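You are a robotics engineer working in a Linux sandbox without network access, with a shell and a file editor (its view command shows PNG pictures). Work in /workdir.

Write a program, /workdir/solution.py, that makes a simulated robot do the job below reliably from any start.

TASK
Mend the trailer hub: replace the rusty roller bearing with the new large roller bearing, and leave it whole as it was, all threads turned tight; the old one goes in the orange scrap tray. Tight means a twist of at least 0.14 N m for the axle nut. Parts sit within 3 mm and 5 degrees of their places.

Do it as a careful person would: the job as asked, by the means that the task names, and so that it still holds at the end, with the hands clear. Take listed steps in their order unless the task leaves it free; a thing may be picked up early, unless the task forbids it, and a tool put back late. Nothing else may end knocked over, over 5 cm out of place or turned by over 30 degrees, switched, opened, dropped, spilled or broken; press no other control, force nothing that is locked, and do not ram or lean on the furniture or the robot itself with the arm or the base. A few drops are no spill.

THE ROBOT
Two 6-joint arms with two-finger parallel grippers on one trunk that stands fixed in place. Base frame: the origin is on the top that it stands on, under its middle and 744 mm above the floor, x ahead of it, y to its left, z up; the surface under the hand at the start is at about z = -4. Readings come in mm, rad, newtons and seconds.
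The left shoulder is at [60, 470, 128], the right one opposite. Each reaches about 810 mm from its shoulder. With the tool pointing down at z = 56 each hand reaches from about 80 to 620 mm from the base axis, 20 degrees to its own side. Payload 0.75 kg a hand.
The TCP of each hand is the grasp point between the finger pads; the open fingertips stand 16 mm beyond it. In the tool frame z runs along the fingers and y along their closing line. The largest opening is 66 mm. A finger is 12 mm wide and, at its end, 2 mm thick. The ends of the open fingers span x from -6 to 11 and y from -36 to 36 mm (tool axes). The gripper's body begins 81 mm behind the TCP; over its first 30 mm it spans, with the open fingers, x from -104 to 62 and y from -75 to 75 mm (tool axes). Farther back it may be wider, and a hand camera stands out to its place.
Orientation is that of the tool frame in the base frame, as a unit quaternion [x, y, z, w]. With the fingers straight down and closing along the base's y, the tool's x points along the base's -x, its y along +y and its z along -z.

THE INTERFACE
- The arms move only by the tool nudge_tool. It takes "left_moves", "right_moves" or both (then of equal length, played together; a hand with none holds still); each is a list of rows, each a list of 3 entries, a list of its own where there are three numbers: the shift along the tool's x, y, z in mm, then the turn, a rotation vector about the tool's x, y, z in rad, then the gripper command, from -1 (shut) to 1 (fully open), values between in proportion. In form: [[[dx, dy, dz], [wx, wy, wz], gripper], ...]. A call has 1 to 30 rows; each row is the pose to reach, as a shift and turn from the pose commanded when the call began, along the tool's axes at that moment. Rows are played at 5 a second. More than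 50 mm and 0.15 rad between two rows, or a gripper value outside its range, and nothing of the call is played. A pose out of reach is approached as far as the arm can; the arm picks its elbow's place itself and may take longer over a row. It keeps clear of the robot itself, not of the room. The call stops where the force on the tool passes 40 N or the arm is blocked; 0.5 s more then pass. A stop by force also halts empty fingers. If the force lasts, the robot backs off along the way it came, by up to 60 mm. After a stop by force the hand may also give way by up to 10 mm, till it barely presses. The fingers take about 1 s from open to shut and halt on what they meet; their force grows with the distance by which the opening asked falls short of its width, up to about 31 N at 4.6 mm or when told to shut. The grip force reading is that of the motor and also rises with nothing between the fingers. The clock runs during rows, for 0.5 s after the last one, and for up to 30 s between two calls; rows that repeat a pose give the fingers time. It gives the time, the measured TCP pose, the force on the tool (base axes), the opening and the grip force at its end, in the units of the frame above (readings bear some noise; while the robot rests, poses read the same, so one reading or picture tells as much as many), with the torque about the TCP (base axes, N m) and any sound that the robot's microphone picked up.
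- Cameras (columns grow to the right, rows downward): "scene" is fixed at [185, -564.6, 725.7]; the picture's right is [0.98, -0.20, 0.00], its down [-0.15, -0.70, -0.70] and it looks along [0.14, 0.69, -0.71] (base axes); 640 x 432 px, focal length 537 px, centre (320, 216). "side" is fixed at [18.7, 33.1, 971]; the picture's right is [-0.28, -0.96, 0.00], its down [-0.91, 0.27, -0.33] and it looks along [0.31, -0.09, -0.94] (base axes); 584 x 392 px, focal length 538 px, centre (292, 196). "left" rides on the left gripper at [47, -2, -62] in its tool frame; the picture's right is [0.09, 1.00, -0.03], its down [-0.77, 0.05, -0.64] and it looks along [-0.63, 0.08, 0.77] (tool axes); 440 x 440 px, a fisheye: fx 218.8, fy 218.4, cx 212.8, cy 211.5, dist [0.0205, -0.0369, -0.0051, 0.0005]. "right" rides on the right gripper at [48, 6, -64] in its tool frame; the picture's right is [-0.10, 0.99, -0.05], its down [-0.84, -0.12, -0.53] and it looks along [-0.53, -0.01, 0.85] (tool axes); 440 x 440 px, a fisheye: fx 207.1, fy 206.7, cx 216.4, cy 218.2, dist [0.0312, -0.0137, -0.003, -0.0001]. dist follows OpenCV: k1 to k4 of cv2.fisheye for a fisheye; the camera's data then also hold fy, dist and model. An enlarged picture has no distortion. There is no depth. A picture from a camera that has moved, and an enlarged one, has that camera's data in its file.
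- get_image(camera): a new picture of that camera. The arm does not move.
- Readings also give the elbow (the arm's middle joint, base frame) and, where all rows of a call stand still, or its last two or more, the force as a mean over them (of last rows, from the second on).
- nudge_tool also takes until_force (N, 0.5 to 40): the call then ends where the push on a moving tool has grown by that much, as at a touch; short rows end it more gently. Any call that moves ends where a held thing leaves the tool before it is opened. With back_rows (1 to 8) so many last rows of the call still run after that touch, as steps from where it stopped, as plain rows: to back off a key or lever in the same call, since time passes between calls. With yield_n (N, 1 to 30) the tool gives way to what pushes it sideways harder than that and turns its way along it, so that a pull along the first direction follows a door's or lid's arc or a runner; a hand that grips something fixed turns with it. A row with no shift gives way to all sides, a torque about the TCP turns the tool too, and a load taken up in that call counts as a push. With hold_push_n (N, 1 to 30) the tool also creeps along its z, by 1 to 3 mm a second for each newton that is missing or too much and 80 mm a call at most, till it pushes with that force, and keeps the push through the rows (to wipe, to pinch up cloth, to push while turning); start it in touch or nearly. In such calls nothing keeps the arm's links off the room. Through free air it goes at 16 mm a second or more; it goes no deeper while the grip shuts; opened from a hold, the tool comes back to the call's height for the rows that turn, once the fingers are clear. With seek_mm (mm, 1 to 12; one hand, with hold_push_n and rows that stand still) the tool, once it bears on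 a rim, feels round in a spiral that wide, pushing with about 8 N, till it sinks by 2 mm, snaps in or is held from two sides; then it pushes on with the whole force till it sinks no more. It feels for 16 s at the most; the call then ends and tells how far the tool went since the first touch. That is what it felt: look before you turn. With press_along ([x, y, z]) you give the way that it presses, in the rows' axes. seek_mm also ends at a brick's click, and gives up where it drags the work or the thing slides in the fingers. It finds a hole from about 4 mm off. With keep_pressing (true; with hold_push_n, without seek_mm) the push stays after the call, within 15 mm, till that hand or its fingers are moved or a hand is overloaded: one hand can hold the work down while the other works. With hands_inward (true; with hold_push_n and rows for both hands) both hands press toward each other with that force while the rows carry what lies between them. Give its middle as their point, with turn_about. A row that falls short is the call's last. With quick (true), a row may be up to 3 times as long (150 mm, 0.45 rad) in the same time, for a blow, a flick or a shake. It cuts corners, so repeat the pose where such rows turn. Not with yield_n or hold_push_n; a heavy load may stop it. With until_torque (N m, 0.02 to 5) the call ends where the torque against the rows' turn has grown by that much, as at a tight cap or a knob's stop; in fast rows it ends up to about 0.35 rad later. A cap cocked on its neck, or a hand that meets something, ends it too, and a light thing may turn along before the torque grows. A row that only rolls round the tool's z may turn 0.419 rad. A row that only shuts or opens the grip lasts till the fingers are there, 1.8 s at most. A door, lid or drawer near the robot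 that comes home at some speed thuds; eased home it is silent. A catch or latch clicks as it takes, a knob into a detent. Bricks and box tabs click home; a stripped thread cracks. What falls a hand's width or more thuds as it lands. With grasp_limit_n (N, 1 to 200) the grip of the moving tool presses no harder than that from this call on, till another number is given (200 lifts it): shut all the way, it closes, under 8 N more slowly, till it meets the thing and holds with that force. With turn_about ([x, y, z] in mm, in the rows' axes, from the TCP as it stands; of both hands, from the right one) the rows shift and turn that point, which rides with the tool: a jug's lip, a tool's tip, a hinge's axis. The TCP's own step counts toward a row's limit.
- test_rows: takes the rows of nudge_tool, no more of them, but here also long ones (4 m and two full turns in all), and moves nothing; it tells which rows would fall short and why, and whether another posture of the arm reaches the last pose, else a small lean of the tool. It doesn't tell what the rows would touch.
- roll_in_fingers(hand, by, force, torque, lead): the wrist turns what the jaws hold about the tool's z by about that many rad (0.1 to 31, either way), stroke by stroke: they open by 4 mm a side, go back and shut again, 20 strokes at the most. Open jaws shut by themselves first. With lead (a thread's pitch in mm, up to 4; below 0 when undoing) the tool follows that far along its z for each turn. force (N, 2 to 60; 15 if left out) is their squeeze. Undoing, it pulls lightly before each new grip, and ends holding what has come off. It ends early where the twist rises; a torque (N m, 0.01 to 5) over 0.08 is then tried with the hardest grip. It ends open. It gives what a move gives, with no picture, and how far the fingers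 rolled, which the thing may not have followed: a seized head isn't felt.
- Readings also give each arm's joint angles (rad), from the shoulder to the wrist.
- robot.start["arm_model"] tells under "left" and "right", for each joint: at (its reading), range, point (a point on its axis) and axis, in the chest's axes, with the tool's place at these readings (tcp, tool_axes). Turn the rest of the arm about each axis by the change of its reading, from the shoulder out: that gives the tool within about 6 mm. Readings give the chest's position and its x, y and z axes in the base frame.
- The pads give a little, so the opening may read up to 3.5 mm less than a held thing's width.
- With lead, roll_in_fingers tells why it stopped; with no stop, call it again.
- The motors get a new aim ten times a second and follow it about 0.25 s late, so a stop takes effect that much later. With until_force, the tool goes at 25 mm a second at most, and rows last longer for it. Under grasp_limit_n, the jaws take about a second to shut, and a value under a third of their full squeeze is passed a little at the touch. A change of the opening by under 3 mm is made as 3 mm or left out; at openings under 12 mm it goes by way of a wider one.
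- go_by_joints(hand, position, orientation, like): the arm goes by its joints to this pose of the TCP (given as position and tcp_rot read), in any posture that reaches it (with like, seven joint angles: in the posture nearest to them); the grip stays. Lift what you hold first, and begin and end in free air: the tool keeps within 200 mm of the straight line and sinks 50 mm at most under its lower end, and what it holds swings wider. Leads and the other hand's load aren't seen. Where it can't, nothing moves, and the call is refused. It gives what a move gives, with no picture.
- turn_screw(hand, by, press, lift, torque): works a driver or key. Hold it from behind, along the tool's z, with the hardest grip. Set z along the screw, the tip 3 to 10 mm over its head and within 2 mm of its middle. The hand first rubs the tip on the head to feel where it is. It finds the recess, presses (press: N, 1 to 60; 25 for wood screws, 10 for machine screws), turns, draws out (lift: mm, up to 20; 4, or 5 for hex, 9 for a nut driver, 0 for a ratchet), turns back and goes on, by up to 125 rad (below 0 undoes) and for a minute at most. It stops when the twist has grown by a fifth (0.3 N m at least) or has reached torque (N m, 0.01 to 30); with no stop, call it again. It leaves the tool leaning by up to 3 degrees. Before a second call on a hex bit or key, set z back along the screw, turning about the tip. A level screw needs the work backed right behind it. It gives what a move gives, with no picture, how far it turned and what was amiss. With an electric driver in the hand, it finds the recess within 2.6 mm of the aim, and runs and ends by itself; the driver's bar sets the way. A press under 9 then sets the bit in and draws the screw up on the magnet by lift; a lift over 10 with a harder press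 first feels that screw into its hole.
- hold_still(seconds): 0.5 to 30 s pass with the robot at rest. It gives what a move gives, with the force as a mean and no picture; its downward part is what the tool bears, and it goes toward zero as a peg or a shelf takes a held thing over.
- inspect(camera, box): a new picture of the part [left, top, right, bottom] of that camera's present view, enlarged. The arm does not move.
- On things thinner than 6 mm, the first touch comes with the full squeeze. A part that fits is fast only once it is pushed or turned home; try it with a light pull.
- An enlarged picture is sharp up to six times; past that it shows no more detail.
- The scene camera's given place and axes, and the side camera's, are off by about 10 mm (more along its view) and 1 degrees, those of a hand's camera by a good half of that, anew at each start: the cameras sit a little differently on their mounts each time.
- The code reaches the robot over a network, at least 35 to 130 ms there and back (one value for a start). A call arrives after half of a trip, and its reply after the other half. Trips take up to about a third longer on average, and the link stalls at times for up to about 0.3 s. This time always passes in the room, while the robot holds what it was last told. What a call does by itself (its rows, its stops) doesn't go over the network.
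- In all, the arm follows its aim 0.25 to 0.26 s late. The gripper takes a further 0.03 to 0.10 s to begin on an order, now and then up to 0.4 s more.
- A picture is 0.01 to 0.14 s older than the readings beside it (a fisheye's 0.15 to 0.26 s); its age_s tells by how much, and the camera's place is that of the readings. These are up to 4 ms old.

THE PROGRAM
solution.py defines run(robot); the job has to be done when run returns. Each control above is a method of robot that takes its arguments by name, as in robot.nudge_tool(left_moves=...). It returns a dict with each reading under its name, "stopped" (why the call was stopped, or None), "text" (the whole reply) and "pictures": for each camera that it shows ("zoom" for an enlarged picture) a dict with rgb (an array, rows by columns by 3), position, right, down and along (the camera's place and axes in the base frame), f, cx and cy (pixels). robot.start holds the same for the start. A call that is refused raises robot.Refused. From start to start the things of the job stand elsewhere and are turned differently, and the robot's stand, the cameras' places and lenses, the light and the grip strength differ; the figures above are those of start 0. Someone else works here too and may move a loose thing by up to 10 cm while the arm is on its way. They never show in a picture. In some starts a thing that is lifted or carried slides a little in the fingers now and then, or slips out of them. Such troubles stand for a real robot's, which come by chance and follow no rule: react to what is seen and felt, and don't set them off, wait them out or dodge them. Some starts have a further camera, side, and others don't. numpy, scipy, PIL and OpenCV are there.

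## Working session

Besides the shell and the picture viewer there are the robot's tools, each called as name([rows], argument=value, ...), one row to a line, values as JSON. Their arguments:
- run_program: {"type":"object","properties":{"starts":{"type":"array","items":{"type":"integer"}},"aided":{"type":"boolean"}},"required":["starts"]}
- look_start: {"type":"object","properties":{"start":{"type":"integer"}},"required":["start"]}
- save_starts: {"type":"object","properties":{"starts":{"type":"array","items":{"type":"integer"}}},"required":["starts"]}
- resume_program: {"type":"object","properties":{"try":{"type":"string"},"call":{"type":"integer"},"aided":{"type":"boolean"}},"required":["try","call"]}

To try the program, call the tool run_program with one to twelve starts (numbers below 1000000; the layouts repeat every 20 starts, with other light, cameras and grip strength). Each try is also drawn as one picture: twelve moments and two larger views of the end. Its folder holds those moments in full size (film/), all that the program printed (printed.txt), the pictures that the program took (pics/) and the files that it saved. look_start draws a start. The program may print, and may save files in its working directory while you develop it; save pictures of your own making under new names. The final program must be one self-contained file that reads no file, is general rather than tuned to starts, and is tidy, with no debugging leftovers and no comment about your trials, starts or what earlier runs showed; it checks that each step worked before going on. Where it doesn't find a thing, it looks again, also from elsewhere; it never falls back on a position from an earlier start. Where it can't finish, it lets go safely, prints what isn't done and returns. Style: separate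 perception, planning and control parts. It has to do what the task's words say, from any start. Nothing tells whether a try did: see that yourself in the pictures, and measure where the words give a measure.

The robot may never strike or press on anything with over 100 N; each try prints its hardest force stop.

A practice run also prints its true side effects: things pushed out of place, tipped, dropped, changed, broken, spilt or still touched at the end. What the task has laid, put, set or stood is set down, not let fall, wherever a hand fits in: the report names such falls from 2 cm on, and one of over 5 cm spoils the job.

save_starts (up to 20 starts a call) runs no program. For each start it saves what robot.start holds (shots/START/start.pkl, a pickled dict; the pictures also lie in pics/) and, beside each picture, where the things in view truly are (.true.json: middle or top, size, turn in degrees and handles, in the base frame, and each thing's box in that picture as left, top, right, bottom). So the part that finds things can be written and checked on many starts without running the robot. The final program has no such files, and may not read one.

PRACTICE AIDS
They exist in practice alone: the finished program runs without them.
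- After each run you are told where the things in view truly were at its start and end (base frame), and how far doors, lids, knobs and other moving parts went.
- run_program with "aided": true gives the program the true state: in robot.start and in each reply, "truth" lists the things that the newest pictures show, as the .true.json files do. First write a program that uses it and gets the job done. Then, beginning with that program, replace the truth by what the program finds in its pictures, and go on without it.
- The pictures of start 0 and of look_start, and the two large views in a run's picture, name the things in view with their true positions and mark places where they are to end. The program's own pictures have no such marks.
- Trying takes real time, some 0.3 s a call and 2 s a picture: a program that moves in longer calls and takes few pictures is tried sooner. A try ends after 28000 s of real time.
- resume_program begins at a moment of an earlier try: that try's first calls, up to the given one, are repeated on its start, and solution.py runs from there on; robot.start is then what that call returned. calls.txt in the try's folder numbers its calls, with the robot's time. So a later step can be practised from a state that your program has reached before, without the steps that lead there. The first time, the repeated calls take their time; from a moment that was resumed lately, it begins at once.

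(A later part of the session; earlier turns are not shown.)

```bash
cd /workdir && cat src/50_control.py devhooks.py build.py last.sh
```

```text
# =============================================================================
# Control: the arms
# =============================================================================


STIFFNESS = np.array([43, 350, 250, 78, 37, 10.4])  # of the joints, in N m per rad


class Arm:
    """What is known of one arm: its readings, its errors and what it was last told."""

    def __init__(self, hand, start):
        self.hand = hand
        self.chain = Chain(start["arm_model"][hand], np.array(start["chest position"]))
        self.given_mount = self.chain.tool.inverse() @ View(start["pictures"][hand]).pose
        self.offsets, self.mount, self.shift = np.zeros(6), self.given_mount, np.zeros(3)
        self.gains = np.ones(3)
        self.learnt_leads = np.zeros((2, 6))
        self.load = 0.0
        self.aim_known = False
        self.read(start)
        self.asked_opening = self.opening
        self.aim = self.q.copy()

    def read(self, reply):
        name = self.hand + "_"
        q = np.array(reply[name + "joint angles"])[self.chain.joints]
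        tool, jacobian = self.chain.forward(q)
        axes = Rotation.from_quat(reply[name + "tcp_rot"]).as_matrix()
        miss = np.r_[reply[name + "position"] - tool.p, turn_of(axes @ tool.R.T)]
        trust = np.repeat([0.004, 0.8], 3)
        self.q = q + np.linalg.lstsq(np.vstack([trust[:, None] * jacobian, np.eye(6)]),
                                     np.r_[trust * miss, np.zeros(6)], rcond=None)[0]
        self.opening = reply[name + "gripper_width"]
        self.force = np.array(reply[name + "wrist_force"])
        self.torque = np.array(reply[name + "torque"])

    def pose_at(self, q):
        return self.chain.forward(q + self.offsets)[0].shifted(self.shift)

    @property
    def pose(self):
        """Where the tool truly is."""
        return self.pose_at(self.q)

    def joints_for(self, pose, near=None, elbow=0.29):
        """The readings at which the tool truly has this pose; None if it is out of reach."""
        q = self.chain.solve(pose.shifted(-self.shift), (self.q if near is None else near) + self.offsets)
        if q is None:
            return None
        q -= self.offsets
        low, high = self.chain.limits.T
        return q if q[2] > elbow and np.all((q > low + 0.03) & (q < high - 0.03)) else None

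    def bearing_to(self, point):
        x, y = (np.asarray(point)[:2] - self.chain.shoulder[:2])
        return np.arctan2(y, x)

    def yaw(self, pose):
        """How far a tool pose is turned from facing away from the shoulder."""
        return wrapped(pose.heading - self.bearing_to(pose.p))

    def reaches(self, pose, elbow=0.42):
        """Whether the arm can take this pose without being stretched out."""
        side = SIDE[self.hand]
        usual = np.array([-side * self.bearing_to(pose.p), 0.4, 1.3, 0.0, 1.4, side * self.yaw(pose)])
        return abs(self.yaw(pose)) < 2.75 and self.joints_for(pose, usual, elbow) is not None

    def within_reach(self, pose):
        """The pose, with the wrist drawn toward the shoulder as far as is needed to reach it."""
        across = np.cross(unit((pose.p - self.chain.shoulder) * [1, 1, 0]), UP)
        for lean in np.arange(0, 0.9, 0.03):
            leaning = pose.turned(across * lean, pose.apply(PAD))
            if self.reaches(leaning, 0.36):
                return leaning
        raise Failure(f"the {self.hand} hand cannot reach {np.round(pose.p)}")

    def lift_per_newton(self, q):
        """The change of the joints' aims that makes the tool bear upward with one newton."""
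        return self.chain.forward(q + self.offsets)[1][2] / 1000 / STIFFNESS

    def leads(self, q):
        """How far each joint's aim must lead it against friction and weight (back, forth)."""
        reach = np.linalg.norm((self.chain.forward(q)[0].p - self.chain.shoulder)[:2])
        usual = [[-2.5, -0.085 * reach, -13, -2, -3, -2], [2.5, 4 - 0.02 * reach, 0, 2, 3, 2]]
        return np.array(usual) / 1000 + self.load * self.lift_per_newton(q) + self.learnt_leads

    def aims_along(self, path):
        """Joint aims that take the sticking joints along a path, and each joint's last way."""
        aims, aim, q, ways = [], self.aim.copy(), self.q.copy(), np.full(6, -1)
        for wanted in path:
            moving = np.abs(wanted - q) > 0.0007
            ways[moving] = (wanted > q)[moving]
            q[moving] = wanted[moving]
            aim = np.where(moving, wanted + self.leads(wanted)[ways, np.arange(6)], aim)
            aims.append(aim)
        return aims, ways

    def learn_leads(self, ways, before):
        change = self.aim - self.q - self.leads(self.q)
        for joint, way in enumerate(ways):
            if way >= 0 and abs(self.q[joint] - before[joint]) > 0.004:
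                self.learnt_leads[way, joint] += 0.3 * change[way, joint]
                self.learnt_leads[1 - way, joint] += 0.15 * change[way, joint]

    def in_short_steps(self, aims):
        """The aims, with more put between those that lie too far apart for one row."""
        steps = [self.aim]
        for aim in aims:
            move = self.chain.forward(steps[-1])[0].inverse() @ self.chain.forward(aim)[0]
            count = int(max(np.linalg.norm(move.p) / 45, np.linalg.norm(turn_of(move.R)) / 0.146)) + 1
            steps += list(np.linspace(steps[-1], aim, count + 1)[1:])
        return steps[1:]

    def rows(self, aims):
        origin = self.chain.forward(self.aim)[0].inverse()
        steps = [origin @ self.chain.forward(aim)[0] for aim in aims]
        grip = float(np.clip(2 * self.asked_opening / FULL_OPENING - 1, -1, 1))
        return [[step.p.tolist(), turn_of(step.R).tolist(), grip] for step in steps]

    def straight_path(self, goal, pace, turning_pace):
        """Joint angles that take the fingertips straight to the goal, easing in and out."""
        begin = self.pose
        shift = goal.apply(PAD) - begin.apply(PAD)
        spin = self.yaw(goal) - self.yaw(begin) + self.bearing_to(goal.p) - self.bearing_to(begin.p)
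        tip = turn_of(turn(-spin * UP) @ goal.R @ begin.R.T)
        length = max(np.linalg.norm(shift) / pace, np.hypot(spin, 1.4 * np.linalg.norm(tip)) / turning_pace)
        steps = np.ones(int(np.ceil(length + 1e-6)))
        if length > 0.5:
            steps = np.r_[0.5, steps[1:], 0.5, 0.2]
        path = [self.q]
        for part in np.cumsum(steps) / steps.sum():
            R = turn(part * spin * UP) @ turn(part * tip) @ begin.R
            pose = Pose(begin.apply(PAD) + part * shift - R @ PAD, R)
            q = self.joints_for(pose, path[-1], min(0.2, self.q[2] - 0.02))
            path.append(self.joints_for(self.within_reach(pose), path[-1]) if q is None else q)
            if path[-1] is None:
                raise Failure(f"the {self.hand} hand finds no way to {np.round(goal.p)}")
        return path[1:]


class Rig:
    """Moves the arms and takes pictures, all in true (calibrated) poses."""

    def __init__(self, robot):
        self.robot = robot
        self.arms = {hand: Arm(hand, robot.start) for hand in HANDS}
        self.lenses = {hand: View(robot.start["pictures"][hand]) for hand in HANDS}
        self.at_rest = True
        self.sounds = []

    def call(self, name, **arguments):
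        reply = getattr(self.robot, name)(**arguments)
        if "left_position" in reply:
            for arm in self.arms.values():
                arm.read(reply)
        if reply.get("heard"):
            self.sounds.append(str(reply["heard"]))
        return reply

    def play(self, aims, **options):
        """Send joint aims ({arm: [aim, ...]}) as rows. Gives why it stopped, or None."""
        aims = {arm: arm.in_short_steps(own) for arm, own in aims.items()}
        count = max(map(len, aims.values()))
        for first in range(0, count, 30):
            rows = range(first, min(first + 30, count))
            chunk = {arm: [own[min(k, len(own) - 1)] for k in rows] for arm, own in aims.items()}
            moves = {arm.hand + "_moves": arm.rows(own) for arm, own in chunk.items()}
            stopped = self.call("nudge_tool", **moves, **options)["stopped"]
            self.at_rest = False
            for arm, own in chunk.items():
                arm.aim = arm.q.copy() if stopped else own[-1]
                arm.aim_known &= not stopped
            if stopped:
                return stopped
        return None

    def glide(self, goals, pace=30.0, free=True, turning_pace=0.135, **options):
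        """Move tools ({arm: pose}) straight. `free` tells that they touch nothing at the end."""
        plans = {arm: arm.aims_along(arm.straight_path(goal, pace, turning_pace)) for arm, goal in goals.items()}
        before = {arm: arm.q for arm in goals}
        stopped = self.play({arm: aims for arm, (aims, _) in plans.items()}, **options)
        if free and not stopped:
            for arm, (_, ways) in plans.items():
                arm.learn_leads(ways, before[arm])
        return stopped

    def trim(self, arm, place, point=PAD, within=0.6, height=1.0, tries=10):
        """Edge a point of the tool to a place by the three joints that take the finest steps."""
        for _ in range(tries):
            tool = arm.pose
            miss = place - tool.apply(point)
            if np.linalg.norm(miss[:2]) < within and abs(miss[2]) < height:
                return True
            jacobian = arm.chain.forward(arm.q + arm.offsets)[1]
            rates = jacobian[:3] + np.cross(jacobian[3:].T, tool.R @ point).T
            step = np.zeros(6)
            if abs(miss[2]) < height:
                step[[0, 4]] = np.linalg.solve(rates[:2, [0, 4]], miss[:2])
            else:
                step[[0, 2, 4]] = np.linalg.solve(rates[:, [0, 2, 4]], miss)
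            step *= np.abs(step) * np.linalg.norm(rates, axis=0) > within / 2
            step *= min(0.7, 0.03 / (np.abs(step).max() + 1e-9))
            leads = arm.leads(arm.q)
            taut = arm.q + leads.mean(0) + 0.25 * np.sign(step) * np.ptp(leads, axis=0)
            aim = np.where((taut - arm.aim) * step > 0, taut, arm.aim) + step
            if self.play({arm: [aim]}):
                break
        return False

    def restate_aim(self, arm):
        """Tell the arm in free air to stay, so that its aim is exactly known again."""
        aim = arm.q + (arm.leads(arm.q) - arm.learnt_leads).mean(0)
        pose = arm.chain.forward(aim)[0]
        self.call("go_by_joints", hand=arm.hand, position=pose.p.tolist(),
                  orientation=Rotation.from_matrix(pose.R).as_quat().tolist(),
                  like=np.insert(aim, 2, 0.0).tolist())
        arm.aim, arm.aim_known, self.at_rest = aim, True, False

    def bear(self, arm, force):
        """Pull the tool up (or, below zero, press it down) with about this force where it stands."""
        aim = arm.q + arm.leads(arm.q).mean(0) + force * arm.lift_per_newton(arm.q)
        return self.play({arm: list(np.linspace(arm.aim, aim, 3)[1:])})

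    def set_fingers(self, arm, opening, **options):
        arm.asked_opening = min(opening, FULL_OPENING)
        self.play({arm: [arm.aim] * 2}, **options)

    def look(self, arm, around=None):
        """A hand camera's picture with its true pose; an enlarged one if points to show are given."""
        if not self.at_rest:
            self.call("hold_still", seconds=0.6)
            self.at_rest = True
        if around is None:
            view = View(self.call("get_image", camera=arm.hand)["pictures"][arm.hand])
        else:
            whole = self.lenses[arm.hand]
            whole.pose = arm.pose @ arm.mount
            pixels = whole.project(around)
            low = np.clip(np.floor(pixels.min(0)), 0, whole.size - 24)
            high = np.clip(np.ceil(pixels.max(0)), low + 24, whole.size)
            box = [int(v) for v in np.r_[low, high]]
            view = View(self.call("inspect", camera=arm.hand, box=box)["pictures"]["zoom"])
        correction = arm.pose @ arm.chain.forward(arm.q)[0].inverse()
        view.tool = correction @ view.pose @ arm.given_mount.inverse()
        view.pose, view.opening, view.gains = view.tool @ arm.mount, arm.opening, arm.gains
        return view


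# Poses of the right hand for the calibration (the left takes them mirrored, one later):
# x, distance from the middle, z, heading, lean and sway in degrees.
SURVEY = [(300, 110, 200, 0, 0, 0), (300, 260, 250, 60, 20, 0), (200, 110, 215, 0, 28, 0),
          (250, 250, 200, -55, 0, 0), (300, 120, 200, -25, -18, 0), (330, 260, 200, 100, 0, 0),
          (260, 110, 210, 30, 0, 18), (200, 250, 210, 10, 12, -20), (270, 120, 205, -50, 8, 12),
          (340, 260, 200, 45, -16, 0), (310, 120, 205, 55, 22, 0), (290, 250, 215, -10, 5, 22)]


def calibrate(rig):
    """Look at the room from many poses and work out where the hands truly are."""
    arms = list(rig.arms.values())
    calibration = Calibration({arm.hand: arm.given_mount for arm in arms})
    for arm in arms:
        rig.restate_aim(arm)
    for k in range(len(SURVEY)):
        goals = {}
        for arm in arms:
            side = SIDE[arm.hand]
            x, y, z, *angles = SURVEY[(k + (side > 0)) % len(SURVEY)]
            goals[arm] = Pose([x, side * y, z], tool_axes(*np.radians(angles) * [-side, 1, -side]))
        rig.glide(goals)
        for arm in arms:
            view = rig.look(arm)
            calibration.add(Shot(arm.hand, view, arm.chain, arm.chain.solve(view.tool, arm.q)))
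    calibration.solve()
    for arm in arms:
        arm.offsets, arm.mount, arm.shift = calibration.result(arm.hand)
        arm.gains = white_balance([shot.view for shot in calibration.shots if shot.hand == arm.hand])
    for shot in calibration.shots:
        arm = rig.arms[shot.hand]
        shot.view.tool = arm.pose_at(shot.q)
        shot.view.pose, shot.view.gains = shot.view.tool @ arm.mount, arm.gains
    return calibration


# ---- development only ----
import pickle, base64, zlib, io, traceback, sys
np.set_printoptions(precision=2,suppress=True,linewidth=220)
DEV={'n':0,'views':[],'robot':None,'verbose':True}
class _P(pickle.Pickler):
    def persistent_id(s,o):
        if o is DEV['robot']: return 'robot'
        if isinstance(o,type) and globals().get(o.__name__) is o and o.__module__==Pose.__module__: return 'class:'+o.__name__
class _U(pickle.Unpickler):
    def persistent_load(s,p): return DEV['robot'] if p=='robot' else globals()[p[6:]]
def dumps(o):
    b=io.BytesIO();_P(b).dump(o);return b.getvalue()
def loads(b): return _U(io.BytesIO(b)).load()
def dump(name,o): open(name,'wb').write(dumps(o))
def resumed(robot):
    DEV['robot']=robot
    if globals().get('STATE'):
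        DEV['n']=STATE_N
        return loads(zlib.decompress(base64.b64decode(STATE)))
def checkpoint(o,tag=''):
    dump(f"state_{DEV['n']}.pkl",o);print('CHECKPOINT',DEV['n'],tag)
_call=Rig.call
def _dev_call(s,name,**kw):
    r=_call(s,name,**kw);DEV['n']+=1;DEV['last']=r
    DEV.setdefault('log',[]).append((DEV['n'],name,kw,{k:v for k,v in r.items() if k!='pictures'},{h:(a.aim.copy(),a.q.copy()) for h,a in s.arms.items()}))
    if 'left_position' in r and name!='hold_still':
        for h,a in s.arms.items():
            if h+'_moves' in kw or kw.get('hand')==h:
                P=a.pose;extra={k:v for k,v in r.items() if not k.startswith(('left_','right_','chest')) and 'joints allow' not in k and not k.startswith('stopped in') and k not in('text','t','pictures','truth','stops so far') and v is not None}
                if extra.get('stopped'): extra['stopped']=extra['stopped'].split('): ',1)[-1].split(';')[0][:70]
                if (DEV['verbose'] and not DEV.get('trim')) or extra: print(f"  [{DEV['n']}] {r['t']} {h[0]} {name[:5]}{len(kw.get(h+'_moves',[]))} p={np.round(P.p,1)} ax={np.round(np.degrees(P.axis[:2]),1)} q6={a.q[5]:.2f} F={np.round(a.force).astype(int)} Tz={a.torque[2]} w={a.opening} g={r[h+'_gripper_force']}",extra or '')
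    return r
Rig.call=_dev_call
_look=Rig.look
def _dev_look(s,*a,**k):
    v=_look(s,*a,**k);v.n=DEV['n'];v.truth=DEV['last'].get('truth');v.name=a[0];DEV['views'].append(v);return v
Rig.look=_dev_look
def truth(v,*names):
    for t in (v['truth'] if isinstance(v,dict) else v.truth) or []:
        if names and t['name'] in names: return t
    if not names:
        out=[]
        for t in (v['truth'] if isinstance(v,dict) else v.truth) or []:
            if any(k in t['name'] for k in('fuse','leaflet','scrap')): continue
            line=f"{t['name'].replace(' roller bearing','').split()[-1]} {t.get('centre')[:2]} z{t.get('foot_top_z')} y{t.get('yaw')} t{t.get('tilt')}".replace('.0','').replace(', ',',')
            if DEV.setdefault('said',{}).get(t['name'])!=line: out.append(line)
            DEV['said'][t['name']]=line
        if out: print('   TRUTH',' | '.join(out))
def run(robot):
    try: experiment(robot,resumed(robot))
    except Exception: traceback.print_exc(file=sys.stdout)
    dump('views.pkl',DEV['views']);dump('log.pkl',DEV.get('log'))
    print('.'*10+'\n'*3200)

def ball(c,r): return np.array(c)+r*np.vstack([np.eye(3),-np.eye(3)])

_trim=Rig.trim
def _dev_trim(s,arm,place,point=np.zeros(3),*a,**k):
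    n=DEV['n'];DEV['trim']=1;r=_trim(s,arm,place,point,*a,**k);DEV['trim']=0
    if DEV['verbose'] and DEV['n']>n: print(f"     trim {DEV['n']-n} miss",np.round(arm.pose.apply(point)-place,1))
    return r
Rig.trim=_dev_trim
"""build.py final | build.py exp.py [runs/xxx/state_N.pkl]"""
import sys,glob,base64,zlib,re
src=''.join(open(f).read() for f in sorted(glob.glob('src/*.py')))
if sys.argv[1]=='final':
    src=''.join(l for l in src.splitlines(True) if not l.rstrip().endswith('#DBG')).rstrip()+'\n'
else:
    src+='\n'+open('devhooks.py').read()+open(sys.argv[1]).read()
    if len(sys.argv)>2:
        src+=f"\nSTATE_N={re.findall(r'state_(\d+)',sys.argv[2])[0]}\nSTATE={base64.b64encode(zlib.compress(open(sys.argv[2],'rb').read()))!r}\n"
open('solution.py','w').write(src);compile(src,'solution.py','exec');print(len(src),'bytes')
R=${1:-$(ls -d runs/* | tail -1)}; echo $R; grep -v '^$' $R/printed.txt | sed "s/'name': //; s/'centre'/c/; s/'size'/s/; s/'foot_top_z'/z/; s/\.0\b//g"
```

```bash
cd /workdir && cat exp.py exph.py tools/env.py tools/show.py; ls runs; for r in 024 025 026 027 028 029 030 031 032; do ls runs/${r}_*/ | tr '\n' ' '; echo; done
```

```text
class H:
    def __init__(s,rig,hand,c):
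        s.rig=rig;s.A=rig.arms[hand];s.c=np.array(c,float);s.hd=s.A.bearing_to(c);s.hand=hand
    def at(s,z,yaw=0,p=None,x=3.4,lean=0):
        p=s.c if p is None else p;R=turn(yaw*UP)@tool_axes(s.A.bearing_to(p),lean)
        return Pose(np.r_[p[:2],z]-R@[x,0,FINGERTIP],R)
    def see(s,z=115,r=32,p=None):
        v=s.rig.look(s.hand,ball((s.c if p is None else np.r_[p[:2],0])+[0,0,z],r));truth(v);return v
    def pull(s,Fs=(10,20,28,36)):
        A=s.A;z0=A.pose.p[2];aim0=A.aim.copy();J=A.chain.forward(A.q+A.offsets)[1]
        per=J[2]/1000/np.array([43,350,250,78,37,10.4])
        for F in Fs:
            if s.rig.play({A:[A.aim+(aim0+per*F-A.aim)*k for k in (.4,.8,1)]}): break
            if A.pose.p[2]>z0+6: return True
        s.rig.play({A:[(A.aim+aim0)/2,aim0]})
    def roll(s,to,rise=0,step=0.14,x=3.4,**kw):
        A=s.A;by=-SIDE[s.hand]*A.q[5]-to;n=int(np.ceil(abs(by)/step));P=A.pose;R0=turn_onto(P.axis,-UP)@P.R;path=[A.q]
        for k in range(1,n+1):
            R=turn(by*k/n*UP)@R0;path.append(A.joints_for(Pose(np.r_[s.c[:2],P.p[2]+rise*k/n]-R[:,0]*x,R),path[-1]))
        return s.rig.play({A:A.aims_along(path[1:])[0]},**kw)
def experiment(robot,rig):
    h=H(rig,'left',[374.1,107,0]);A=h.A
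    K=np.array([43,350,250,78,37,10.4]);z=108
    for k in range(9):
        DEV['verbose']=0
        rig.set_fingers(A,62);h.roll(2.62);rig.reach(A,h.at(z,-2.62),4);rig.set_fingers(A,0);DEV['verbose']=1
        h.roll(-2.62,1.65,until_torque=0.3);z+=1.65;z0=A.pose.p[2]
        J=A.chain.forward(A.q+A.offsets)[1];a0=A.q+A.leads(A.q).mean(0);a=a0+J[2]/1000/K*16
        rig.play({A:[(A.aim+a)/2,a]});h.see()
        if A.pose.p[2]>z0+7: break
        rig.play({A:[a0]})
    checkpoint(rig)
    rig.glide({A:h.at(160,2.62)},5);h.roll(0);h.see(130,60)
    rig.glide({A:h.at(160,0,[330,200])});h.see(120,30)
class H:
    def __init__(s,rig,hand,c):
        s.rig=rig;s.A=rig.arms[hand];s.c=np.array(c,float);s.hd=s.A.bearing_to(c);s.hand=hand
    def at(s,z,yaw=0,p=None,x=3.4,lean=0):
        p=s.c if p is None else p;R=turn(yaw*UP)@tool_axes(s.A.bearing_to(p),lean)
        return Pose(np.r_[p[:2],z]-R@[x,0,FINGERTIP],R)
    def see(s,z=115,r=32,p=None):
        v=s.rig.look(s.hand,ball((s.c if p is None else np.r_[p[:2],0])+[0,0,z],r));truth(v);return v
    def pull(s,Fs=(10,20,28,36)):
        A=s.A;z0=A.pose.p[2];aim0=A.aim.copy();J=A.chain.forward(A.q+A.offsets)[1]
        per=J[2]/1000/np.array([43,350,250,78,37,10.4])
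        for F in Fs:
            if s.rig.play({A:[A.aim+(aim0+per*F-A.aim)*k for k in (.4,.8,1)]}): break
            if A.pose.p[2]>z0+6: return True
        s.rig.play({A:[(A.aim+aim0)/2,aim0]})
    def roll(s,to,rise=0,step=0.14,x=3.4,**kw):
        A=s.A;by=-SIDE[s.hand]*A.q[5]-to;n=int(np.ceil(abs(by)/step));P=A.pose;R0=turn_onto(P.axis,-UP)@P.R;path=[A.q]
        for k in range(1,n+1):
            R=turn(by*k/n*UP)@R0;path.append(A.joints_for(Pose(np.r_[s.c[:2],P.p[2]+rise*k/n]-R[:,0]*x,R),path[-1]))
        return s.rig.play({A:A.aims_along(path[1:])[0]},**kw)
import os
os.environ['OMP_NUM_THREADS']=os.environ['OPENBLAS_NUM_THREADS']='1'
import glob,time
for _f in sorted(glob.glob('src/*.py'))+['devhooks.py']: exec(compile(open(_f).read(),_f,'exec'))
def load(f): return loads(open(f,'rb').read())
def sheet(ims,out='view/a.png',cols=4,labels=None,size=None):
    ims=[np.ascontiguousarray(i).copy() for i in ims]
    if size: ims=[cv2.resize(i,None,fx=size/max(i.shape[:2]),fy=size/max(i.shape[:2]),interpolation=cv2.INTER_AREA) for i in ims]
    h=max(i.shape[0] for i in ims);w=max(i.shape[1] for i in ims);cols=min(cols,len(ims));M=np.zeros((h*-(-len(ims)//cols),w*cols,3),np.uint8)
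    for k,i in enumerate(ims):
        if labels is not None:
            cv2.putText(i,str(labels[k]),(3,14),0,0.45,(0,0,0),3);cv2.putText(i,str(labels[k]),(3,14),0,0.45,(255,255,0),1)
        M[k//cols*h:,k%cols*w:][:i.shape[0],:i.shape[1]]=i
    cv2.imwrite(out,M[...,::-1])
def overlay(v,bodies,others=(),col=(0,255,0),im=None):
    im=v.rgb.copy() if im is None else im
    for b in bodies:
        p,n=visible_edges(v,b,list(bodies)+list(others))
        for u in v.project(b.place(p)): cv2.circle(im,tuple(np.round(u*16).astype(int)),12,col,-1,cv2.LINE_AA,4)
    return im
# show.py [run] first last cols size
exec(open('tools/env.py').read())
a=sys.argv[1:]
R=a.pop(0) if a and a[0].startswith('runs') else sorted(glob.glob('runs/*'))[-1]
V=load(R+'/views.pkl');print(len(V))
sel=eval('np.r_['+a[0]+']') if a and a[0]!='all' else range(len(V))
sel=[k for k in sel if k<len(V)]
sheet([V[k].rgb for k in sel],cols=int(a[1]) if len(a)>1 else 5,size=int(a[2]) if len(a)>2 else 280,labels=[f'{k}:{V[k].n}' for k in sel])
002_start0
003_start0
004_start3
005_start1
005_start3
005_start7
006_start1
006_start3
006_start5
007_start3
008_start3
009_start3
010_start3
011_start3
012_start3
013_start3
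014_start3
015_start3
016_start3
017_start1
018_start5
019_start5
020_start5
021_start1
022_start1
023_start1
024_start3
025_start3
026_start3
027_start3
028_start3
029_start3
030_start3
031_start3
032_start3
033_start3
034_start1
035_start1
036_start1
037_start1
calls.txt film film.png log.pkl pics printed.txt solution.py state_217.pkl state_239.pkl views.pkl 
calls.txt film film.png log.pkl pics printed.txt solution.py state_263.pkl state_299.pkl views.pkl 
calls.txt film film.png log.pkl pics printed.txt solution.py state_348.pkl state_400.pkl views.pkl 
calls.txt film film.png log.pkl pics printed.txt solution.py state_421.pkl state_437.pkl views.pkl 
calls.txt film film.png log.pkl pics printed.txt solution.py state_458.pkl state_472.pkl state_480.pkl state_488.pkl state_496.pkl state_504.pkl state_512.pkl state_520.pkl state_521.pkl views.pkl 
calls.txt film film.png log.pkl pics printed.txt solution.py state_474.pkl state_484.pkl views.pkl 
calls.txt film film.png log.pkl pics printed.txt solution.py state_493.pkl state_501.pkl state_509.pkl state_517.pkl state_525.pkl state_533.pkl state_537.pkl views.pkl 
calls.txt film film.png log.pkl pics printed.txt solution.py views.pkl 
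calls.txt film film.png log.pkl pics printed.txt solution.py state_578.pkl state_597.pkl views.pkl 
```

View /workdir/start0/pics/000_scene.png

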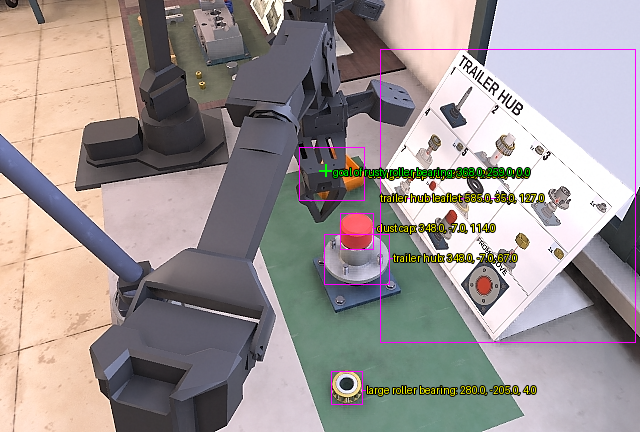

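```bash
cd /workdir && for r in 024 025 026 027 030 032 033; do echo "=== $r"; awk '/^def experiment/{f=1} f&&!/^STATE/{print}' runs/${r}_*/solution.py; done
```

```text
=== 024
def experiment(robot,rig):
    h=H(rig,'right',[333.2,-76.6,0]);A=h.A;T=-3
    def side(z=110,r=60): v=rig.look('left',ball(h.c+[0,0,z],r));truth(v)
    h.roll(0)
    P=[320,-210];rig.glide({A:h.at(187,0,P)});rig.reach(A,h.at(40,0,P));rig.glide({A:h.at(20,0,P)},4,False);h.see(20,50,P)
    rig.set_fingers(A,66);rig.glide({A:h.at(150,0,P)});rig.set_fingers(A,45)
    rig.reach(A,h.at(150));h.see();rig.reach(A,h.at(125),6);h.see();rig.set_fingers(A,0);h.see();side()
    rig.glide({A:h.at(160)},5);h.see(150,50);side()
    P=[250,-260];rig.glide({A:h.at(160,0,P)});rig.reach(A,h.at(15,0,P));rig.glide({A:h.at(-3,0,P)},4,False);h.see(5,40,P)
    rig.set_fingers(A,45);rig.glide({A:h.at(150,0,P)});rig.set_fingers(A,66)
    rig.reach(A,h.at(150));h.see(90,65);h.see(120,28);checkpoint(rig)
    rig.reach(A,h.at(82),8);h.see(90,60);rig.set_fingers(A,0);side(90)
    for z in (92,110,140,180):
        rig.glide({A:h.at(z)},5,False);side(z-20,70)
    h.see(150,70);checkpoint(rig)

=== 025
def experiment(robot,rig):
    h=H(rig,'right',[333.2,-76.6,0]);A=h.A;T=-3;L=rig.arms['left']
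    def side(z=110,r=60): v=rig.look('left',ball(h.c+[0,0,z],r));truth(v)
    rig.glide({A:h.at(235)},15);side(190,65)
    P=[190,-60];rig.glide({A:h.at(200,0,P)},20);rig.reach(A,h.at(55,0,P),15);rig.glide({A:h.at(36,0,P)},4,False);h.see(30,70,P)
    rig.set_fingers(A,66);rig.glide({A:h.at(150,0,P)});h.see(30,70,P)
    side(75,70);side(115,24);side(45,30)
    rig.reach(A,h.at(150));h.see(70,65);h.see(120,20);h.see(45,30);checkpoint(rig)
    rig.reach(A,h.at(60),15);h.see(45,30);rig.reach(A,h.at(40),5);h.see(45,30);side(70,80);rig.set_fingers(A,0);h.see(45,30);side(45,35)
    for z in (50,80,150):
        rig.glide({A:h.at(z)},5,False);side(z,40)
    h.see(150,40);checkpoint(rig)

=== 026
def experiment(robot,rig):
    h=H(rig,'right',[333.2,-76.6,0]);A=h.A;T=-3;L=rig.arms['left']
    def side(z=110,r=60): v=rig.look('left',ball(h.c+[0,0,z],r));truth(v)
    DEV['verbose']=0
    P=[330,-290];rig.glide({A:h.at(150,0,P)},20);rig.reach(A,h.at(15,0,P),15);rig.glide({A:h.at(-1,0,P)},4,False)
    rig.set_fingers(A,66);rig.glide({A:h.at(90,0,P)});h.see(5,35,P)
    P=[227,-175];rig.reach(A,h.at(90,0,P));h.see(5,35,P);rig.reach(A,h.at(25,0,P));h.see(5,32,P);DEV['verbose']=1
    rig.reach(A,h.at(4,0,P),6);rig.set_fingers(A,0);h.see(5,32,P)
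    rig.glide({A:h.at(160,0,P)},20);h.see(160,32,P);rig.reach(A,h.at(150),20);h.see(140,40);side(135,35);checkpoint(rig)
    for d in ([0,0],[3,0],[0,4],[-4,-3]):
        P=h.c[:2]+d;print('offset',d)
        rig.reach(A,h.at(148,0,P),10)
        for z in (100,46):
            rig.glide({A:h.at(z,0,P)},5,False);side(z,40)
        rig.glide({A:h.at(150)},8,False)
    rig.reach(A,h.at(148),10);rig.glide({A:h.at(44)},5,False);side(45,40);rig.set_fingers(A,60);side(45,40);h.see(45,30);rig.glide({A:h.at(160)},15);h.see(45,35);checkpoint(rig)

=== 027
def experiment(robot,rig):
    h=H(rig,'right',[333.2,-76.6,0]);A=h.A;T=-3;L=rig.arms['left']
    def side(z=110,r=60): v=rig.look('left',ball(h.c+[0,0,z],r));truth(v)
    DEV['verbose']=0
    P=[190,-59];rig.set_fingers(A,66);rig.glide({A:h.at(160,0,P)});rig.reach(A,h.at(90,0,P));h.see(30,70,P);DEV['verbose']=1
    rig.reach(A,h.at(36,0,P),10);rig.set_fingers(A,0);h.see(50,50,P)
    rig.glide({A:h.at(190,0,P)},15);rig.reach(A,h.at(185),20);h.see(170,65);side(165,65);checkpoint(rig)
    for d in ([0,0],[3,0],[0,4],[-4,-3]):
        P=h.c[:2]+d;print('offset',d)
        rig.reach(A,h.at(182,0,P),10)
        for z in (125,105,95,80):
            rig.glide({A:h.at(z,0,P)},5,False);side(z+15,45)
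        if d==[0,0]: checkpoint(rig)
        rig.glide({A:h.at(185)},8,False)

=== 030
def experiment(robot,rig):
    h=H(rig,'right',[333.2,-76.6,0]);A=h.A;T=-3;L=rig.arms['left']
    def side(z=110,r=60): v=rig.look('left',ball(h.c+[0,0,z],r));truth(v)
    h.roll(-2.6);rig.reach(A,h.at(142,2.6));side(130,25)
    rig.glide({A:h.at(125,2.6)},3,False);side(125,25)
    for k in range(7):
        st=h.roll(-2.6+np.radians(300),-2.1,until_torque=0.2);side(120,25)
        if st: break
        DEV['verbose']=0
        rig.set_fingers(A,38);h.roll(-2.6);DEV['verbose']=1;rig.set_fingers(A,0);checkpoint(rig)
    checkpoint(rig)
    for k in range(14):
        a=A.aim.copy();a[5]+=0.01 if k<8 else 0.03;rig.play({A:[a]});print('   lead',A.aim[5]-A.q[5],A.q[5])
    side(120,25)

=== 032
def experiment(robot,rig):
    h=H(rig,'right',[333.2,-76.6,0]);A=h.A;T=-3;L=rig.arms['left']
    def side(z=110,r=60): v=rig.look('left',ball(h.c+[0,0,z],r));truth(v)
    a=A.aim.copy();a[5]+=0.03;rig.play({A:[a]});DEV['verbose']=0
    a[5]-=0.03;rig.play({A:[a]});rig.set_fingers(A,45);rig.glide({A:A.pose.at_height(180)},15);rig.set_fingers(A,66);rig.restate_aim(A);h.roll(0)
    h.see(118,28)
    for yaw,lean,z in ((0,35,150),(-1.2,35,150),(1.2,35,150)):
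        rig.glide({A:h.at(z,yaw,lean=np.radians(lean)*(0.0),x=-45)});h.see(118,28);h.see(80,70)
    P=[322.3,-205];rig.glide({A:h.at(160,0,P)});rig.reach(A,h.at(60,0,P));h.see(15,40,P);DEV['verbose']=1
    rig.reach(A,h.at(16,0,P),8);rig.set_fingers(A,0);h.see(15,40,P)
    rig.glide({A:h.at(165,0,P)});rig.reach(A,h.at(160),20);side(140,45);h.see(150,45);checkpoint(rig)
    rig.reach(A,h.at(138),5);side(120,45)
    for z in (125,118,112,106,102):
        rig.glide({A:h.at(z)},3,False);side(115,40)
    checkpoint(rig)
    rig.glide({A:A.pose.shifted([0,0,1])},3,False)
    h.pull((8,15,22,30));side(115,40)

=== 033
def experiment(robot,rig):
    h=H(rig,'right',[333.2,-76.6,0]);A=h.A;T=-3;L=rig.arms['left']
    def side(z=110,r=60): v=rig.look('left',ball(h.c+[0,0,z],r));truth(v)
    K=np.array([43,350,250,78,37,10.4])
    def press(F):
        J=A.chain.forward(A.q)[1];J[:3]/=1000
        d=np.r_[np.array([0,0,F])-A.force,-A.torque]
        a=A.aim-J.T@d/K
        return rig.play({A:[A.aim+(a-A.aim)*k for k in(.5,1)]})
    z0=A.pose.p[2]
    for F in (25,30,34,10,0,-10,-20,-26,-30,-33,-35,-37,-38):
        if press(F) or A.pose.p[2]>z0+6: break
    side(115,40)
    if A.pose.p[2]<z0+6:
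        for F in (-20,-30,-34): press(F)
        a0=A.aim.copy();J=A.chain.forward(A.q)[1]
        for ax in (A.pose.R[:,0],-A.pose.R[:,0]):
          for ang in (0.02,0.05):
            rig.play({A:[a0+np.linalg.solve(J,np.r_[0,0,0,ax*ang])]})
        side(115,40)
```

```bash
cd /workdir && bash last.sh runs/024_start3 | cut -c1-220 | head -60; bash last.sh runs/030_start3 | cut -c1-220 | head -70
```

```text
runs/024_start3
  [168] 289.4 r nudge20 p=[335.5 -74.4 201.6] ax=[-0.2 -0.2] q6=-0.01 F=[-3 -3 -2] Tz=0.01 w=49.2 g=33.3 
  [169] 291.5 r nudge7 p=[ 321.8 -207.3  206. ] ax=[0.  0.2] q6=0.01 F=[4 5 1] Tz=-0.04 w=49.2 g=33.1 
  [170] 293.5 r nudge7 p=[ 323.2 -207.5   56.6] ax=[-0.2 -0.2] q6=0.02 F=[1 2 2] Tz=-0.03 w=49.2 g=33.2 
     trim 7 miss [ 0.5 -0.1 -1. ]
  [178] 301.5 r nudge7 p=[ 323.1 -205.7   38.8] ax=[0.1 0.2] q6=0.01 F=[0 0 6] Tz=0 w=49.2 g=33.6 
   TRUTH large [226,-174,7] z[-1,16] d45 y-15 t0 | trailer hub [332,-76,71] z[43,99] d109 y-94 t0 | dust cap [320,-204,17] z[-1,36] d51 y156 t2
  [181] 304.1 r nudge2 p=[ 322.3 -206.5   36.7] ax=[-0.   0.1] q6=0.01 F=[2 1 2] Tz=-0.02 w=66 g=0.1 
  [182] 306.1 r nudge7 p=[ 322.3 -208.3  167.6] ax=[0.1 0.3] q6=0.02 F=[-1  0 -3] Tz=0.02 w=66 g=0 
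  [183] 307.4 r nudge2 p=[ 322.6 -208.8  167.9] ax=[0.2 0.1] q6=0.02 F=[-1 -1 -3] Tz=0.01 w=45.1 g=0.1 
  [184] 309.4 r nudge7 p=[335.6 -73.6 166. ] ax=[-0.1  0.2] q6=0.01 F=[-4 -7 -3] Tz=0.01 w=45.1 g=0.1 
   TRUTH large [226,-174,7] z[-1,16] d45 y-15 t0 | trailer hub [332,-76,71] z[43,99] d109 y-94 t0 | small [332,-76,101] z[92,110] d37 y-94 t0 | axle washer [332,-76,112] z[110,115] d40 y-92 t0 | axle nut [332,-76,132] z[
  [187] 312.8 r nudge7 p=[334.4 -72.7 145.7] ax=[0.  0.2] q6=0.02 F=[4 7 2] Tz=-0.02 w=45.1 g=0.1 
     trim 6 miss [0.3 0.6 0. ]
   TRUTH large [226,-174,7] z[-1,16] d45 y-15 t0 | trailer hub [332,-76,71] z[43,99] d109 y-94 t0 | small [332,-76,101] z[92,110] d37 y-94 t0 | axle washer [332,-76,112] z[110,115] d40 y-92 t0 | axle nut [332,-76,132] z[
  [196] 320.7 r nudge2 p=[335.6 -73.5 141.8] ax=[0.2 0.3] q6=0.02 F=[2 2 0] Tz=0.04 w=22.6 g=32.3 
   TRUTH large [226,-174,7] z[-1,16] d45 y-15 t0 | trailer hub [332,-76,71] z[43,99] d109 y-94 t0 | small [332,-76,101] z[92,110] d37 y-94 t0 | axle washer [332,-76,112] z[110,115] d40 y-92 t0 | axle nut [332,-76,132] z[
   TRUTH large [226,-174,7] z[-1,16] d45 y-15 t0 | trailer hub [332,-76,71] z[43,99] d109 y-94 t0 | small [332,-76,101] z[92,110] d37 y-94 t0 | axle washer [332,-76,112] z[110,115] d40 y-92 t0 | axle nut [332,-76,132] z[
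  [200] 324.6 r nudge9 p=[335.1 -73.5 174.5] ax=[0.  0.1] q6=0.01 F=[-5 -7 -3] Tz=0.03 w=22.6 g=33.2 
   TRUTH large [226,-174,7] z[-1,16] d45 y-15 t0 | trailer hub [332,-76,71] z[43,99] d109 y-94 t0 | small [332,-76,101] z[92,110] d37 y-94 t0 | axle washer [332,-76,112] z[110,115] d40 y-92 t0 | axle nut [331,-76,165] z[
   TRUTH large [226,-174,7] z[-1,16] d45 y-15 t0 | trailer hub [332,-76,71] z[43,99] d109 y-94 t0 | small [332,-76,101] z[92,110] d37 y-94 t0 | axle washer [332,-76,112] z[110,115] d40 y-92 t0 | axle nut [331,-76,165] z[
  [204] 328.5 r nudge9 p=[ 252.8 -255.   176.5] ax=[-0.  0.] q6=0.01 F=[3 5 2] Tz=-0.04 w=22.6 g=33 
  [205] 330.5 r nudge7 p=[ 252.7 -257.5   30.5] ax=[0.1 0. ] q6=0.02 F=[0 1 3] Tz=0 w=22.6 g=33 
  [206] 332.6 r nudge7 p=[ 252.8 -258.2   16.4] ax=[-0.1  0.1] q6=0.01 F=[-1  0 16] Tz=-0.06 w=22.6 g=32.8 
   TRUTH large [226,-174,7] z[-1,16] d45 y-15 t0 | trailer hub [332,-76,71] z[43,99] d109 y-94 t0 | axle nut [248,-258,5] z[-1,11] d27 y167 t0 | dust cap [319,-205,16] z[-1,34] d51 y154 t0
  [209] 335.4 r nudge2 p=[ 247.  -252.6   15.8] ax=[-0.6  0.8] q6=0.02 F=[-8  7 17] Tz=-0.09 w=42.7 g=0.2 
  [210] 337.7 r nudge8 p=[ 252.3 -256.4  166.7] ax=[-0.1  0.3] q6=0.01 F=[ 0  0 -4] Tz=0.01 w=44.6 g=0.1 
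  [211] 338.9 r nudge2 p=[ 252.4 -257.5  167.1] ax=[ 0. -0.] q6=0.01 F=[-1  0 -3] Tz=0 w=65.5 g=0.1 
  [212] 341.4 r nudge9 p=[333.2 -75.  165.8] ax=[-0.2 -0.1] q6=0.01 F=[-4 -7 -3] Tz=0.02 w=65.5 g=0 
     trim 2 miss [ 0.2  0.1 -0.4]
   TRUTH large [226,-174,7] z[-1,16] d45 y-15 t0 | trailer hub [332,-76,71] z[43,99] d109 y-94 t0 | small [332,-76,101] z[92,110] d37 y-94 t0 | axle washer [332,-76,112] z[110,115] d40 y-92 t0 | dust cap [319,-205,16] z[
   TRUTH large [226,-174,7] z[-1,16] d45 y-15 t0 | trailer hub [332,-76,71] z[43,99] d109 y-94 t0 | small [332,-76,101] z[92,110] d37 y-94 t0 | axle washer [332,-76,112] z[110,115] d40 y-92 t0 | dust cap [319,-205,16] z[
CHECKPOINT 217 
  [218] 347.4 r nudge11 p=[336.2 -74.6  97.3] ax=[-0.2 -0.1] q6=0.02 F=[1 2 3] Tz=-0.01 w=65.5 g=0 
     trim 3 miss [-0.5 -0.3 -0.9]
   TRUTH large [226,-174,7] z[-1,16] d45 y-15 t0 | trailer hub [332,-76,71] z[43,99] d109 y-94 t0 | small [332,-76,101] z[92,110] d37 y-94 t0 | axle washer [332,-76,112] z[110,115] d40 y-92 t0 | dust cap [319,-205,16] z[
  [224] 353.1 r nudge2 p=[335.  -74.3  97.6] ax=[-0.4 -0.5] q6=0.02 F=[-4 -5  0] Tz=0.02 w=52.3 g=33 
   TRUTH large [226,-174,7] z[-1,16] d45 y-15 t0 | trailer hub [331,-76,71] z[43,99] d109 y-93 t0 | small [332,-76,101] z[92,110] d37 y-93 t0 | axle washer [332,-75,112] z[110,115] d40 y-92 t0 | axle nut [248,-258,5] z[-
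  [227] 356.2 r nudge5 p=[334.2 -74.5 102.5] ax=[-0.7 -0.9] q6=0.01 F=[-1 -1 -9] Tz=0.02 w=52.3 g=33.1 
   TRUTH large [226,-174,7] z[-1,16] d45 y-15 t0 | trailer hub [331,-77,77] z[48,105] d109 y-93 t0 | small [332,-76,106] z[97,115] d37 y-93 t0 | axle washer [332,-75,117] z[115,120] d40 y-92 t0 | axle nut [248,-258,5] z[
  [230] 359.6 r nudge7 p=[334.9 -74.3 118.3] ax=[-0.7 -1.1] q6=0.01 F=[ -1  -1 -10] Tz=0.06 w=52.3 g=32.5 
   TRUTH large [226,-174,7] z[-1,16] d45 y-15 t0 | trailer hub [331,-77,93] z[64,121] d109 y-93 t1 | small [332,-76,122] z[113,131] d37 y-93 t1 | axle washer [332,-75,134] z[131,136] d40 y-92 t1 | axle nut [248,-258,5] z
  [233] 363.8 r nudge10 p=[334.7 -73.8 147.9] ax=[-0.8 -1. ] q6=0.01 F=[  0   1 -10] Tz=0.06 w=52.3 g=33.7 
   TRUTH large [226,-174,7] z[-1,16] d45 y-15 t0 | trailer hub [331,-76,122] z[94,150] d109 y-93 t1 | small [332,-76,152] z[143,161] d37 y-93 t1 | axle washer [332,-75,163] z[160,166] d40 y-92 t1 | axle nut [248,-258,5] 
  [236] 368.2 r nudge12 p=[334.3 -73.2 188.3] ax=[-0.7 -1. ] q6=0.01 F=[ 1  0 -9] Tz=0.02 w=52.3 g=32.6 
   TRUTH large [226,-174,7] z[-1,16] d45 y-15 t0 | trailer hub [331,-77,162] z[134,190] d109 y-93 t1 | small [332,-76,192] z[183,201] d37 y-93 t1 | axle washer [332,-75,203] z[201,206] d40 y-92 t1 | dust cap [319,-205,16
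   TRUTH large [226,-174,7] z[-1,16] d45 y-15 t0 | trailer hub [331,-77,162] z[134,190] d109 y-93 t1 | small [332,-76,192] z[183,201] d37 y-93 t1 | axle washer [332,-75,203] z[201,206] d40 y-92 t1 | dust cap [319,-205,16
CHECKPOINT 239 
..........
runs/030_start3
  [475] 650.2 r nudge19 p=[330.2 -78.5 159.1] ax=[-0.  -0.1] q6=-2.59 F=[5 7 1] Tz=-0.02 w=22.8 g=32.9 
  [476] 651.1 r nudge1 p=[330.6 -78.7 159.1] ax=[0.  0.2] q6=-2.59 F=[5 7 2] Tz=-0.03 w=22.8 g=33.6 
     trim 4 miss [ 0.2 -0.6  0.2]
   TRUTH hub [331,-76] z[43,99] y-93 t0 | small [332,-76] z[92,110] y-93 t0 | washer [332,-76] z[110,115] y-92 t0 | nut [333,-76] z[142,156] y-36 t3 | cap [321,-204] z[-1,34] y153 t0 | rusty [327,-288] z[-1,16] y-114 t0
  [483] 658.1 r nudge8 p=[329.8 -78.7 142.3] ax=[-0.1 -0.3] q6=-2.59 F=[ 0 -2 15] Tz=-0.02 w=22.8 g=33.3 
   TRUTH nut [332,-76] z[126,138] y-36 t0
  [486] 666.2 r nudge30 p=[337.  -79.1 140.7] ax=[0.2 0. ] q6=1.52 F=[ 2  2 -2] Tz=0.09 w=22.6 g=32.8 
  [487] 668.4 r nudge8 p=[333.2 -80.9 140.5] ax=[ 0.  -0.1] q6=2.62 F=[ 0  0 -1] Tz=0.05 w=22.6 g=32.9 
   TRUTH nut [332,-76] z[125,137] y25 t0
  [493] 681.5 r nudge2 p=[330.1 -78.3 139.3] ax=[0. 0.] q6=-2.59 F=[5 8 0] Tz=0 w=22.6 g=33.1 
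CHECKPOINT 493 
  [494] 689.8 r nudge30 p=[336.4 -78.8 137.9] ax=[0.2 0.1] q6=1.52 F=[3 5 2] Tz=0.09 w=22.6 g=33 
  [495] 692.1 r nudge8 p=[333.2 -80.4 137.6] ax=[0.2 0.1] q6=2.63 F=[4 3 1] Tz=0.05 w=22.6 g=32.4 
   TRUTH nut [332,-76] z[123,135] y85 t0
  [501] 705 r nudge2 p=[329.8 -78.6 136.6] ax=[0.1 0. ] q6=-2.59 F=[ 3  6 -1] Tz=0.01 w=22.8 g=33.2 
CHECKPOINT 501 
  [502] 714.1 r nudge30 p=[336.6 -79.  135.5] ax=[0.  0.1] q6=1.51 F=[2 3 2] Tz=0.04 w=22.6 g=33.3 
  [503] 716.4 r nudge8 p=[333.1 -81.  134.9] ax=[0.1 0. ] q6=2.61 F=[5 6 3] Tz=0.06 w=22.6 g=33.3 
   TRUTH nut [332,-76] z[121,133] y145 t0
  [509] 729.3 r nudge2 p=[329.4 -78.8 134.7] ax=[0.1 0.2] q6=-2.59 F=[5 8 1] Tz=0.01 w=22.8 g=33.3 
CHECKPOINT 509 
  [510] 737.6 r nudge30 p=[337.1 -79.3 133.3] ax=[0.4 0.1] q6=1.52 F=[ 8 10  3] Tz=0 w=22.8 g=33.5 
  [511] 739.9 r nudge8 p=[333.  -81.3 133.1] ax=[ 0.1 -0.1] q6=2.62 F=[4 5 1] Tz=0.04 w=22.8 g=33.2 
   TRUTH nut [332,-76] z[120,132] y-155 t0
  [517] 752.9 r nudge2 p=[329.5 -78.6 131.9] ax=[0.1 0.2] q6=-2.59 F=[5 9 2] Tz=0.01 w=22.8 g=32.8 
CHECKPOINT 517 
  [518] 760.7 r nudge30 p=[336.8 -79.1 130.6] ax=[0.3 0.2] q6=1.52 F=[6 9 2] Tz=-0.02 w=22.6 g=33.1 
  [519] 763 r nudge8 p=[333.  -80.8 130.5] ax=[0.2 0.3] q6=2.62 F=[2 3 0] Tz=0.04 w=22.6 g=32.9 
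   TRUTH nut [332,-76] z[118,130] y-95 t0
  [525] 776.3 r nudge2 p=[329.4 -79.  130.3] ax=[-0.   0.1] q6=-2.59 F=[3 5 1] Tz=-0.04 w=22.8 g=33.2 
CHECKPOINT 525 
  [526] 783.7 r nudge30 p=[337.3 -79.4 129.3] ax=[ 0.3 -0. ] q6=1.51 F=[4 6 0] Tz=0.12 w=22.8 g=33.2 
  [527] 786.4 r nudge8 p=[333.  -81.5 129. ] ax=[ 0.2 -0.1] q6=2.62 F=[4 4 2] Tz=0.09 w=22.8 g=33 
   TRUTH small [332,-76] z[92,110] y-94 t0 | washer [331,-76] z[110,115] y-74 t0 | nut [332,-76] z[117,128] y-35 t0
  [533] 799.4 r nudge2 p=[329.6 -78.9 129. ] ax=[-0.1  0.2] q6=-2.59 F=[2 4 0] Tz=-0.02 w=22.8 g=33.1 
CHECKPOINT 533 
  [534] 810.4 r nudge30 p=[336.8 -79.3 129.1] ax=[0.6 0.2] q6=1.51 F=[6 7 5] Tz=0.25 w=22.8 g=32.6 
  [535] 812 r nudge8 p=[336.7 -81.5 129.3] ax=[0.6 0. ] q6=1.91 F=[1 0 0] Tz=-0.06 w=23 g=32.7 {'stopped': 'the torque grew by the amount asked'}
   TRUTH small [332,-77] z[92,110] y-97 t0 | washer [331,-76] z[110,115] y-39 t0 | nut [332,-76] z[115,127] y68 t0
CHECKPOINT 537 
  [538] 814.2 r nudge1 p=[336.7 -81.5 129.3] ax=[0.6 0. ] q6=1.90 F=[2 2 2] Tz=0.14 w=22.8 g=33 
   lead 0.015427597203720333 1.9039132688704425
  [539] 815.1 r nudge1 p=[336.7 -81.5 129.3] ax=[0.6 0. ] q6=1.90 F=[2 0 2] Tz=0.25 w=22.8 g=32.8 
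   lead 0.025427597203720342 1.9039132688704425
  [540] 815.9 r nudge1 p=[336.7 -81.4 129.3] ax=[0.6 0.1] q6=1.90 F=[ 2 -2  1] Tz=0.4 w=22.8 g=32.1 
   lead 0.03539934734970185 1.903941518724461
  [541] 816.8 r nudge1 p=[336.8 -81.4 129.3] ax=[0.7 0. ] q6=1.91 F=[ 0 -4  1] Tz=0.5 w=22.8 g=32.8 
   lead 0.041427272350822664 1.9079135937233402
  [542] 817.6 r nudge1 p=[336.7 -81.6 129.2] ax=[ 0.7 -0. ] q6=1.91 F=[-1 -4  0] Tz=0.52 w=23 g=33.3 
   lead 0.04441743018784816 1.9149234358863148
  [543] 818.5 r nudge1 p=[336.8 -81.6 129.3] ax=[ 0.7 -0. ] q6=1.92 F=[ 0 -2  4] Tz=0.58 w=23 g=32.6 
   lead 0.04757913780374823 1.9217617282704147
  [544] 819.3 r nudge1 p=[336.8 -81.6 129.4] ax=[ 0.7 -0. ] q6=1.93 F=[-1 -5  3] Tz=0.55 w=23 g=33.1 
   lead 0.05053564544419098 1.928805220629972
  [545] 820.1 r nudge1 p=[336.8 -81.7 129.3] ax=[ 0.7 -0. ] q6=1.94 F=[-1 -6  1] Tz=0.62 w=23.3 g=33.1 
   lead 0.04887015304855691 1.940470713025606
  [546] 821 r nudge1 p=[336.8 -81.9 129.4] ax=[ 0.7 -0.1] q6=1.97 F=[-1 -6  0] Tz=0.63 w=23.5 g=32.8 
   lead 0.05027666453922541 1.9690642015349373
  [547] 821.8 r nudge1 p=[336.8 -82.2 129.4] ax=[ 0.6 -0.2] q6=2.00 F=[-2 -6  1] Tz=0.65 w=23.5 g=32.7 
   lead 0.05107050163070914 1.9982703644434534
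  [548] 822.7 r nudge1 p=[336.9 -82.5 129.3] ax=[ 0.6 -0.2] q6=2.03 F=[-1 -6  1] Tz=0.61 w=23.8 g=32.3 
   lead 0.05316693376947734 2.026173932304685
  [549] 823.5 r nudge1 p=[336.8 -82.9 129. ] ax=[ 0.6 -0.3] q6=2.05 F=[-1 -6  6] Tz=0.61 w=24 g=33 
   lead 0.0554261559048741 2.053914710169288
  [550] 824.4 r nudge1 p=[336.8 -83.1 129.1] ax=[ 0.6 -0.4] q6=2.08 F=[-1 -5  7] Tz=0.62 w=24.2 g=33 
   lead 0.05751422342431445 2.0818266426498475
  [551] 825.2 r nudge1 p=[336.7 -83.6 129.2] ax=[ 0.5 -0.5] q6=2.12 F=[-3 -8  5] Tz=0.63 w=24.5 g=32.9 
   lead 0.0516997587712269 2.117641107302935
..........
```

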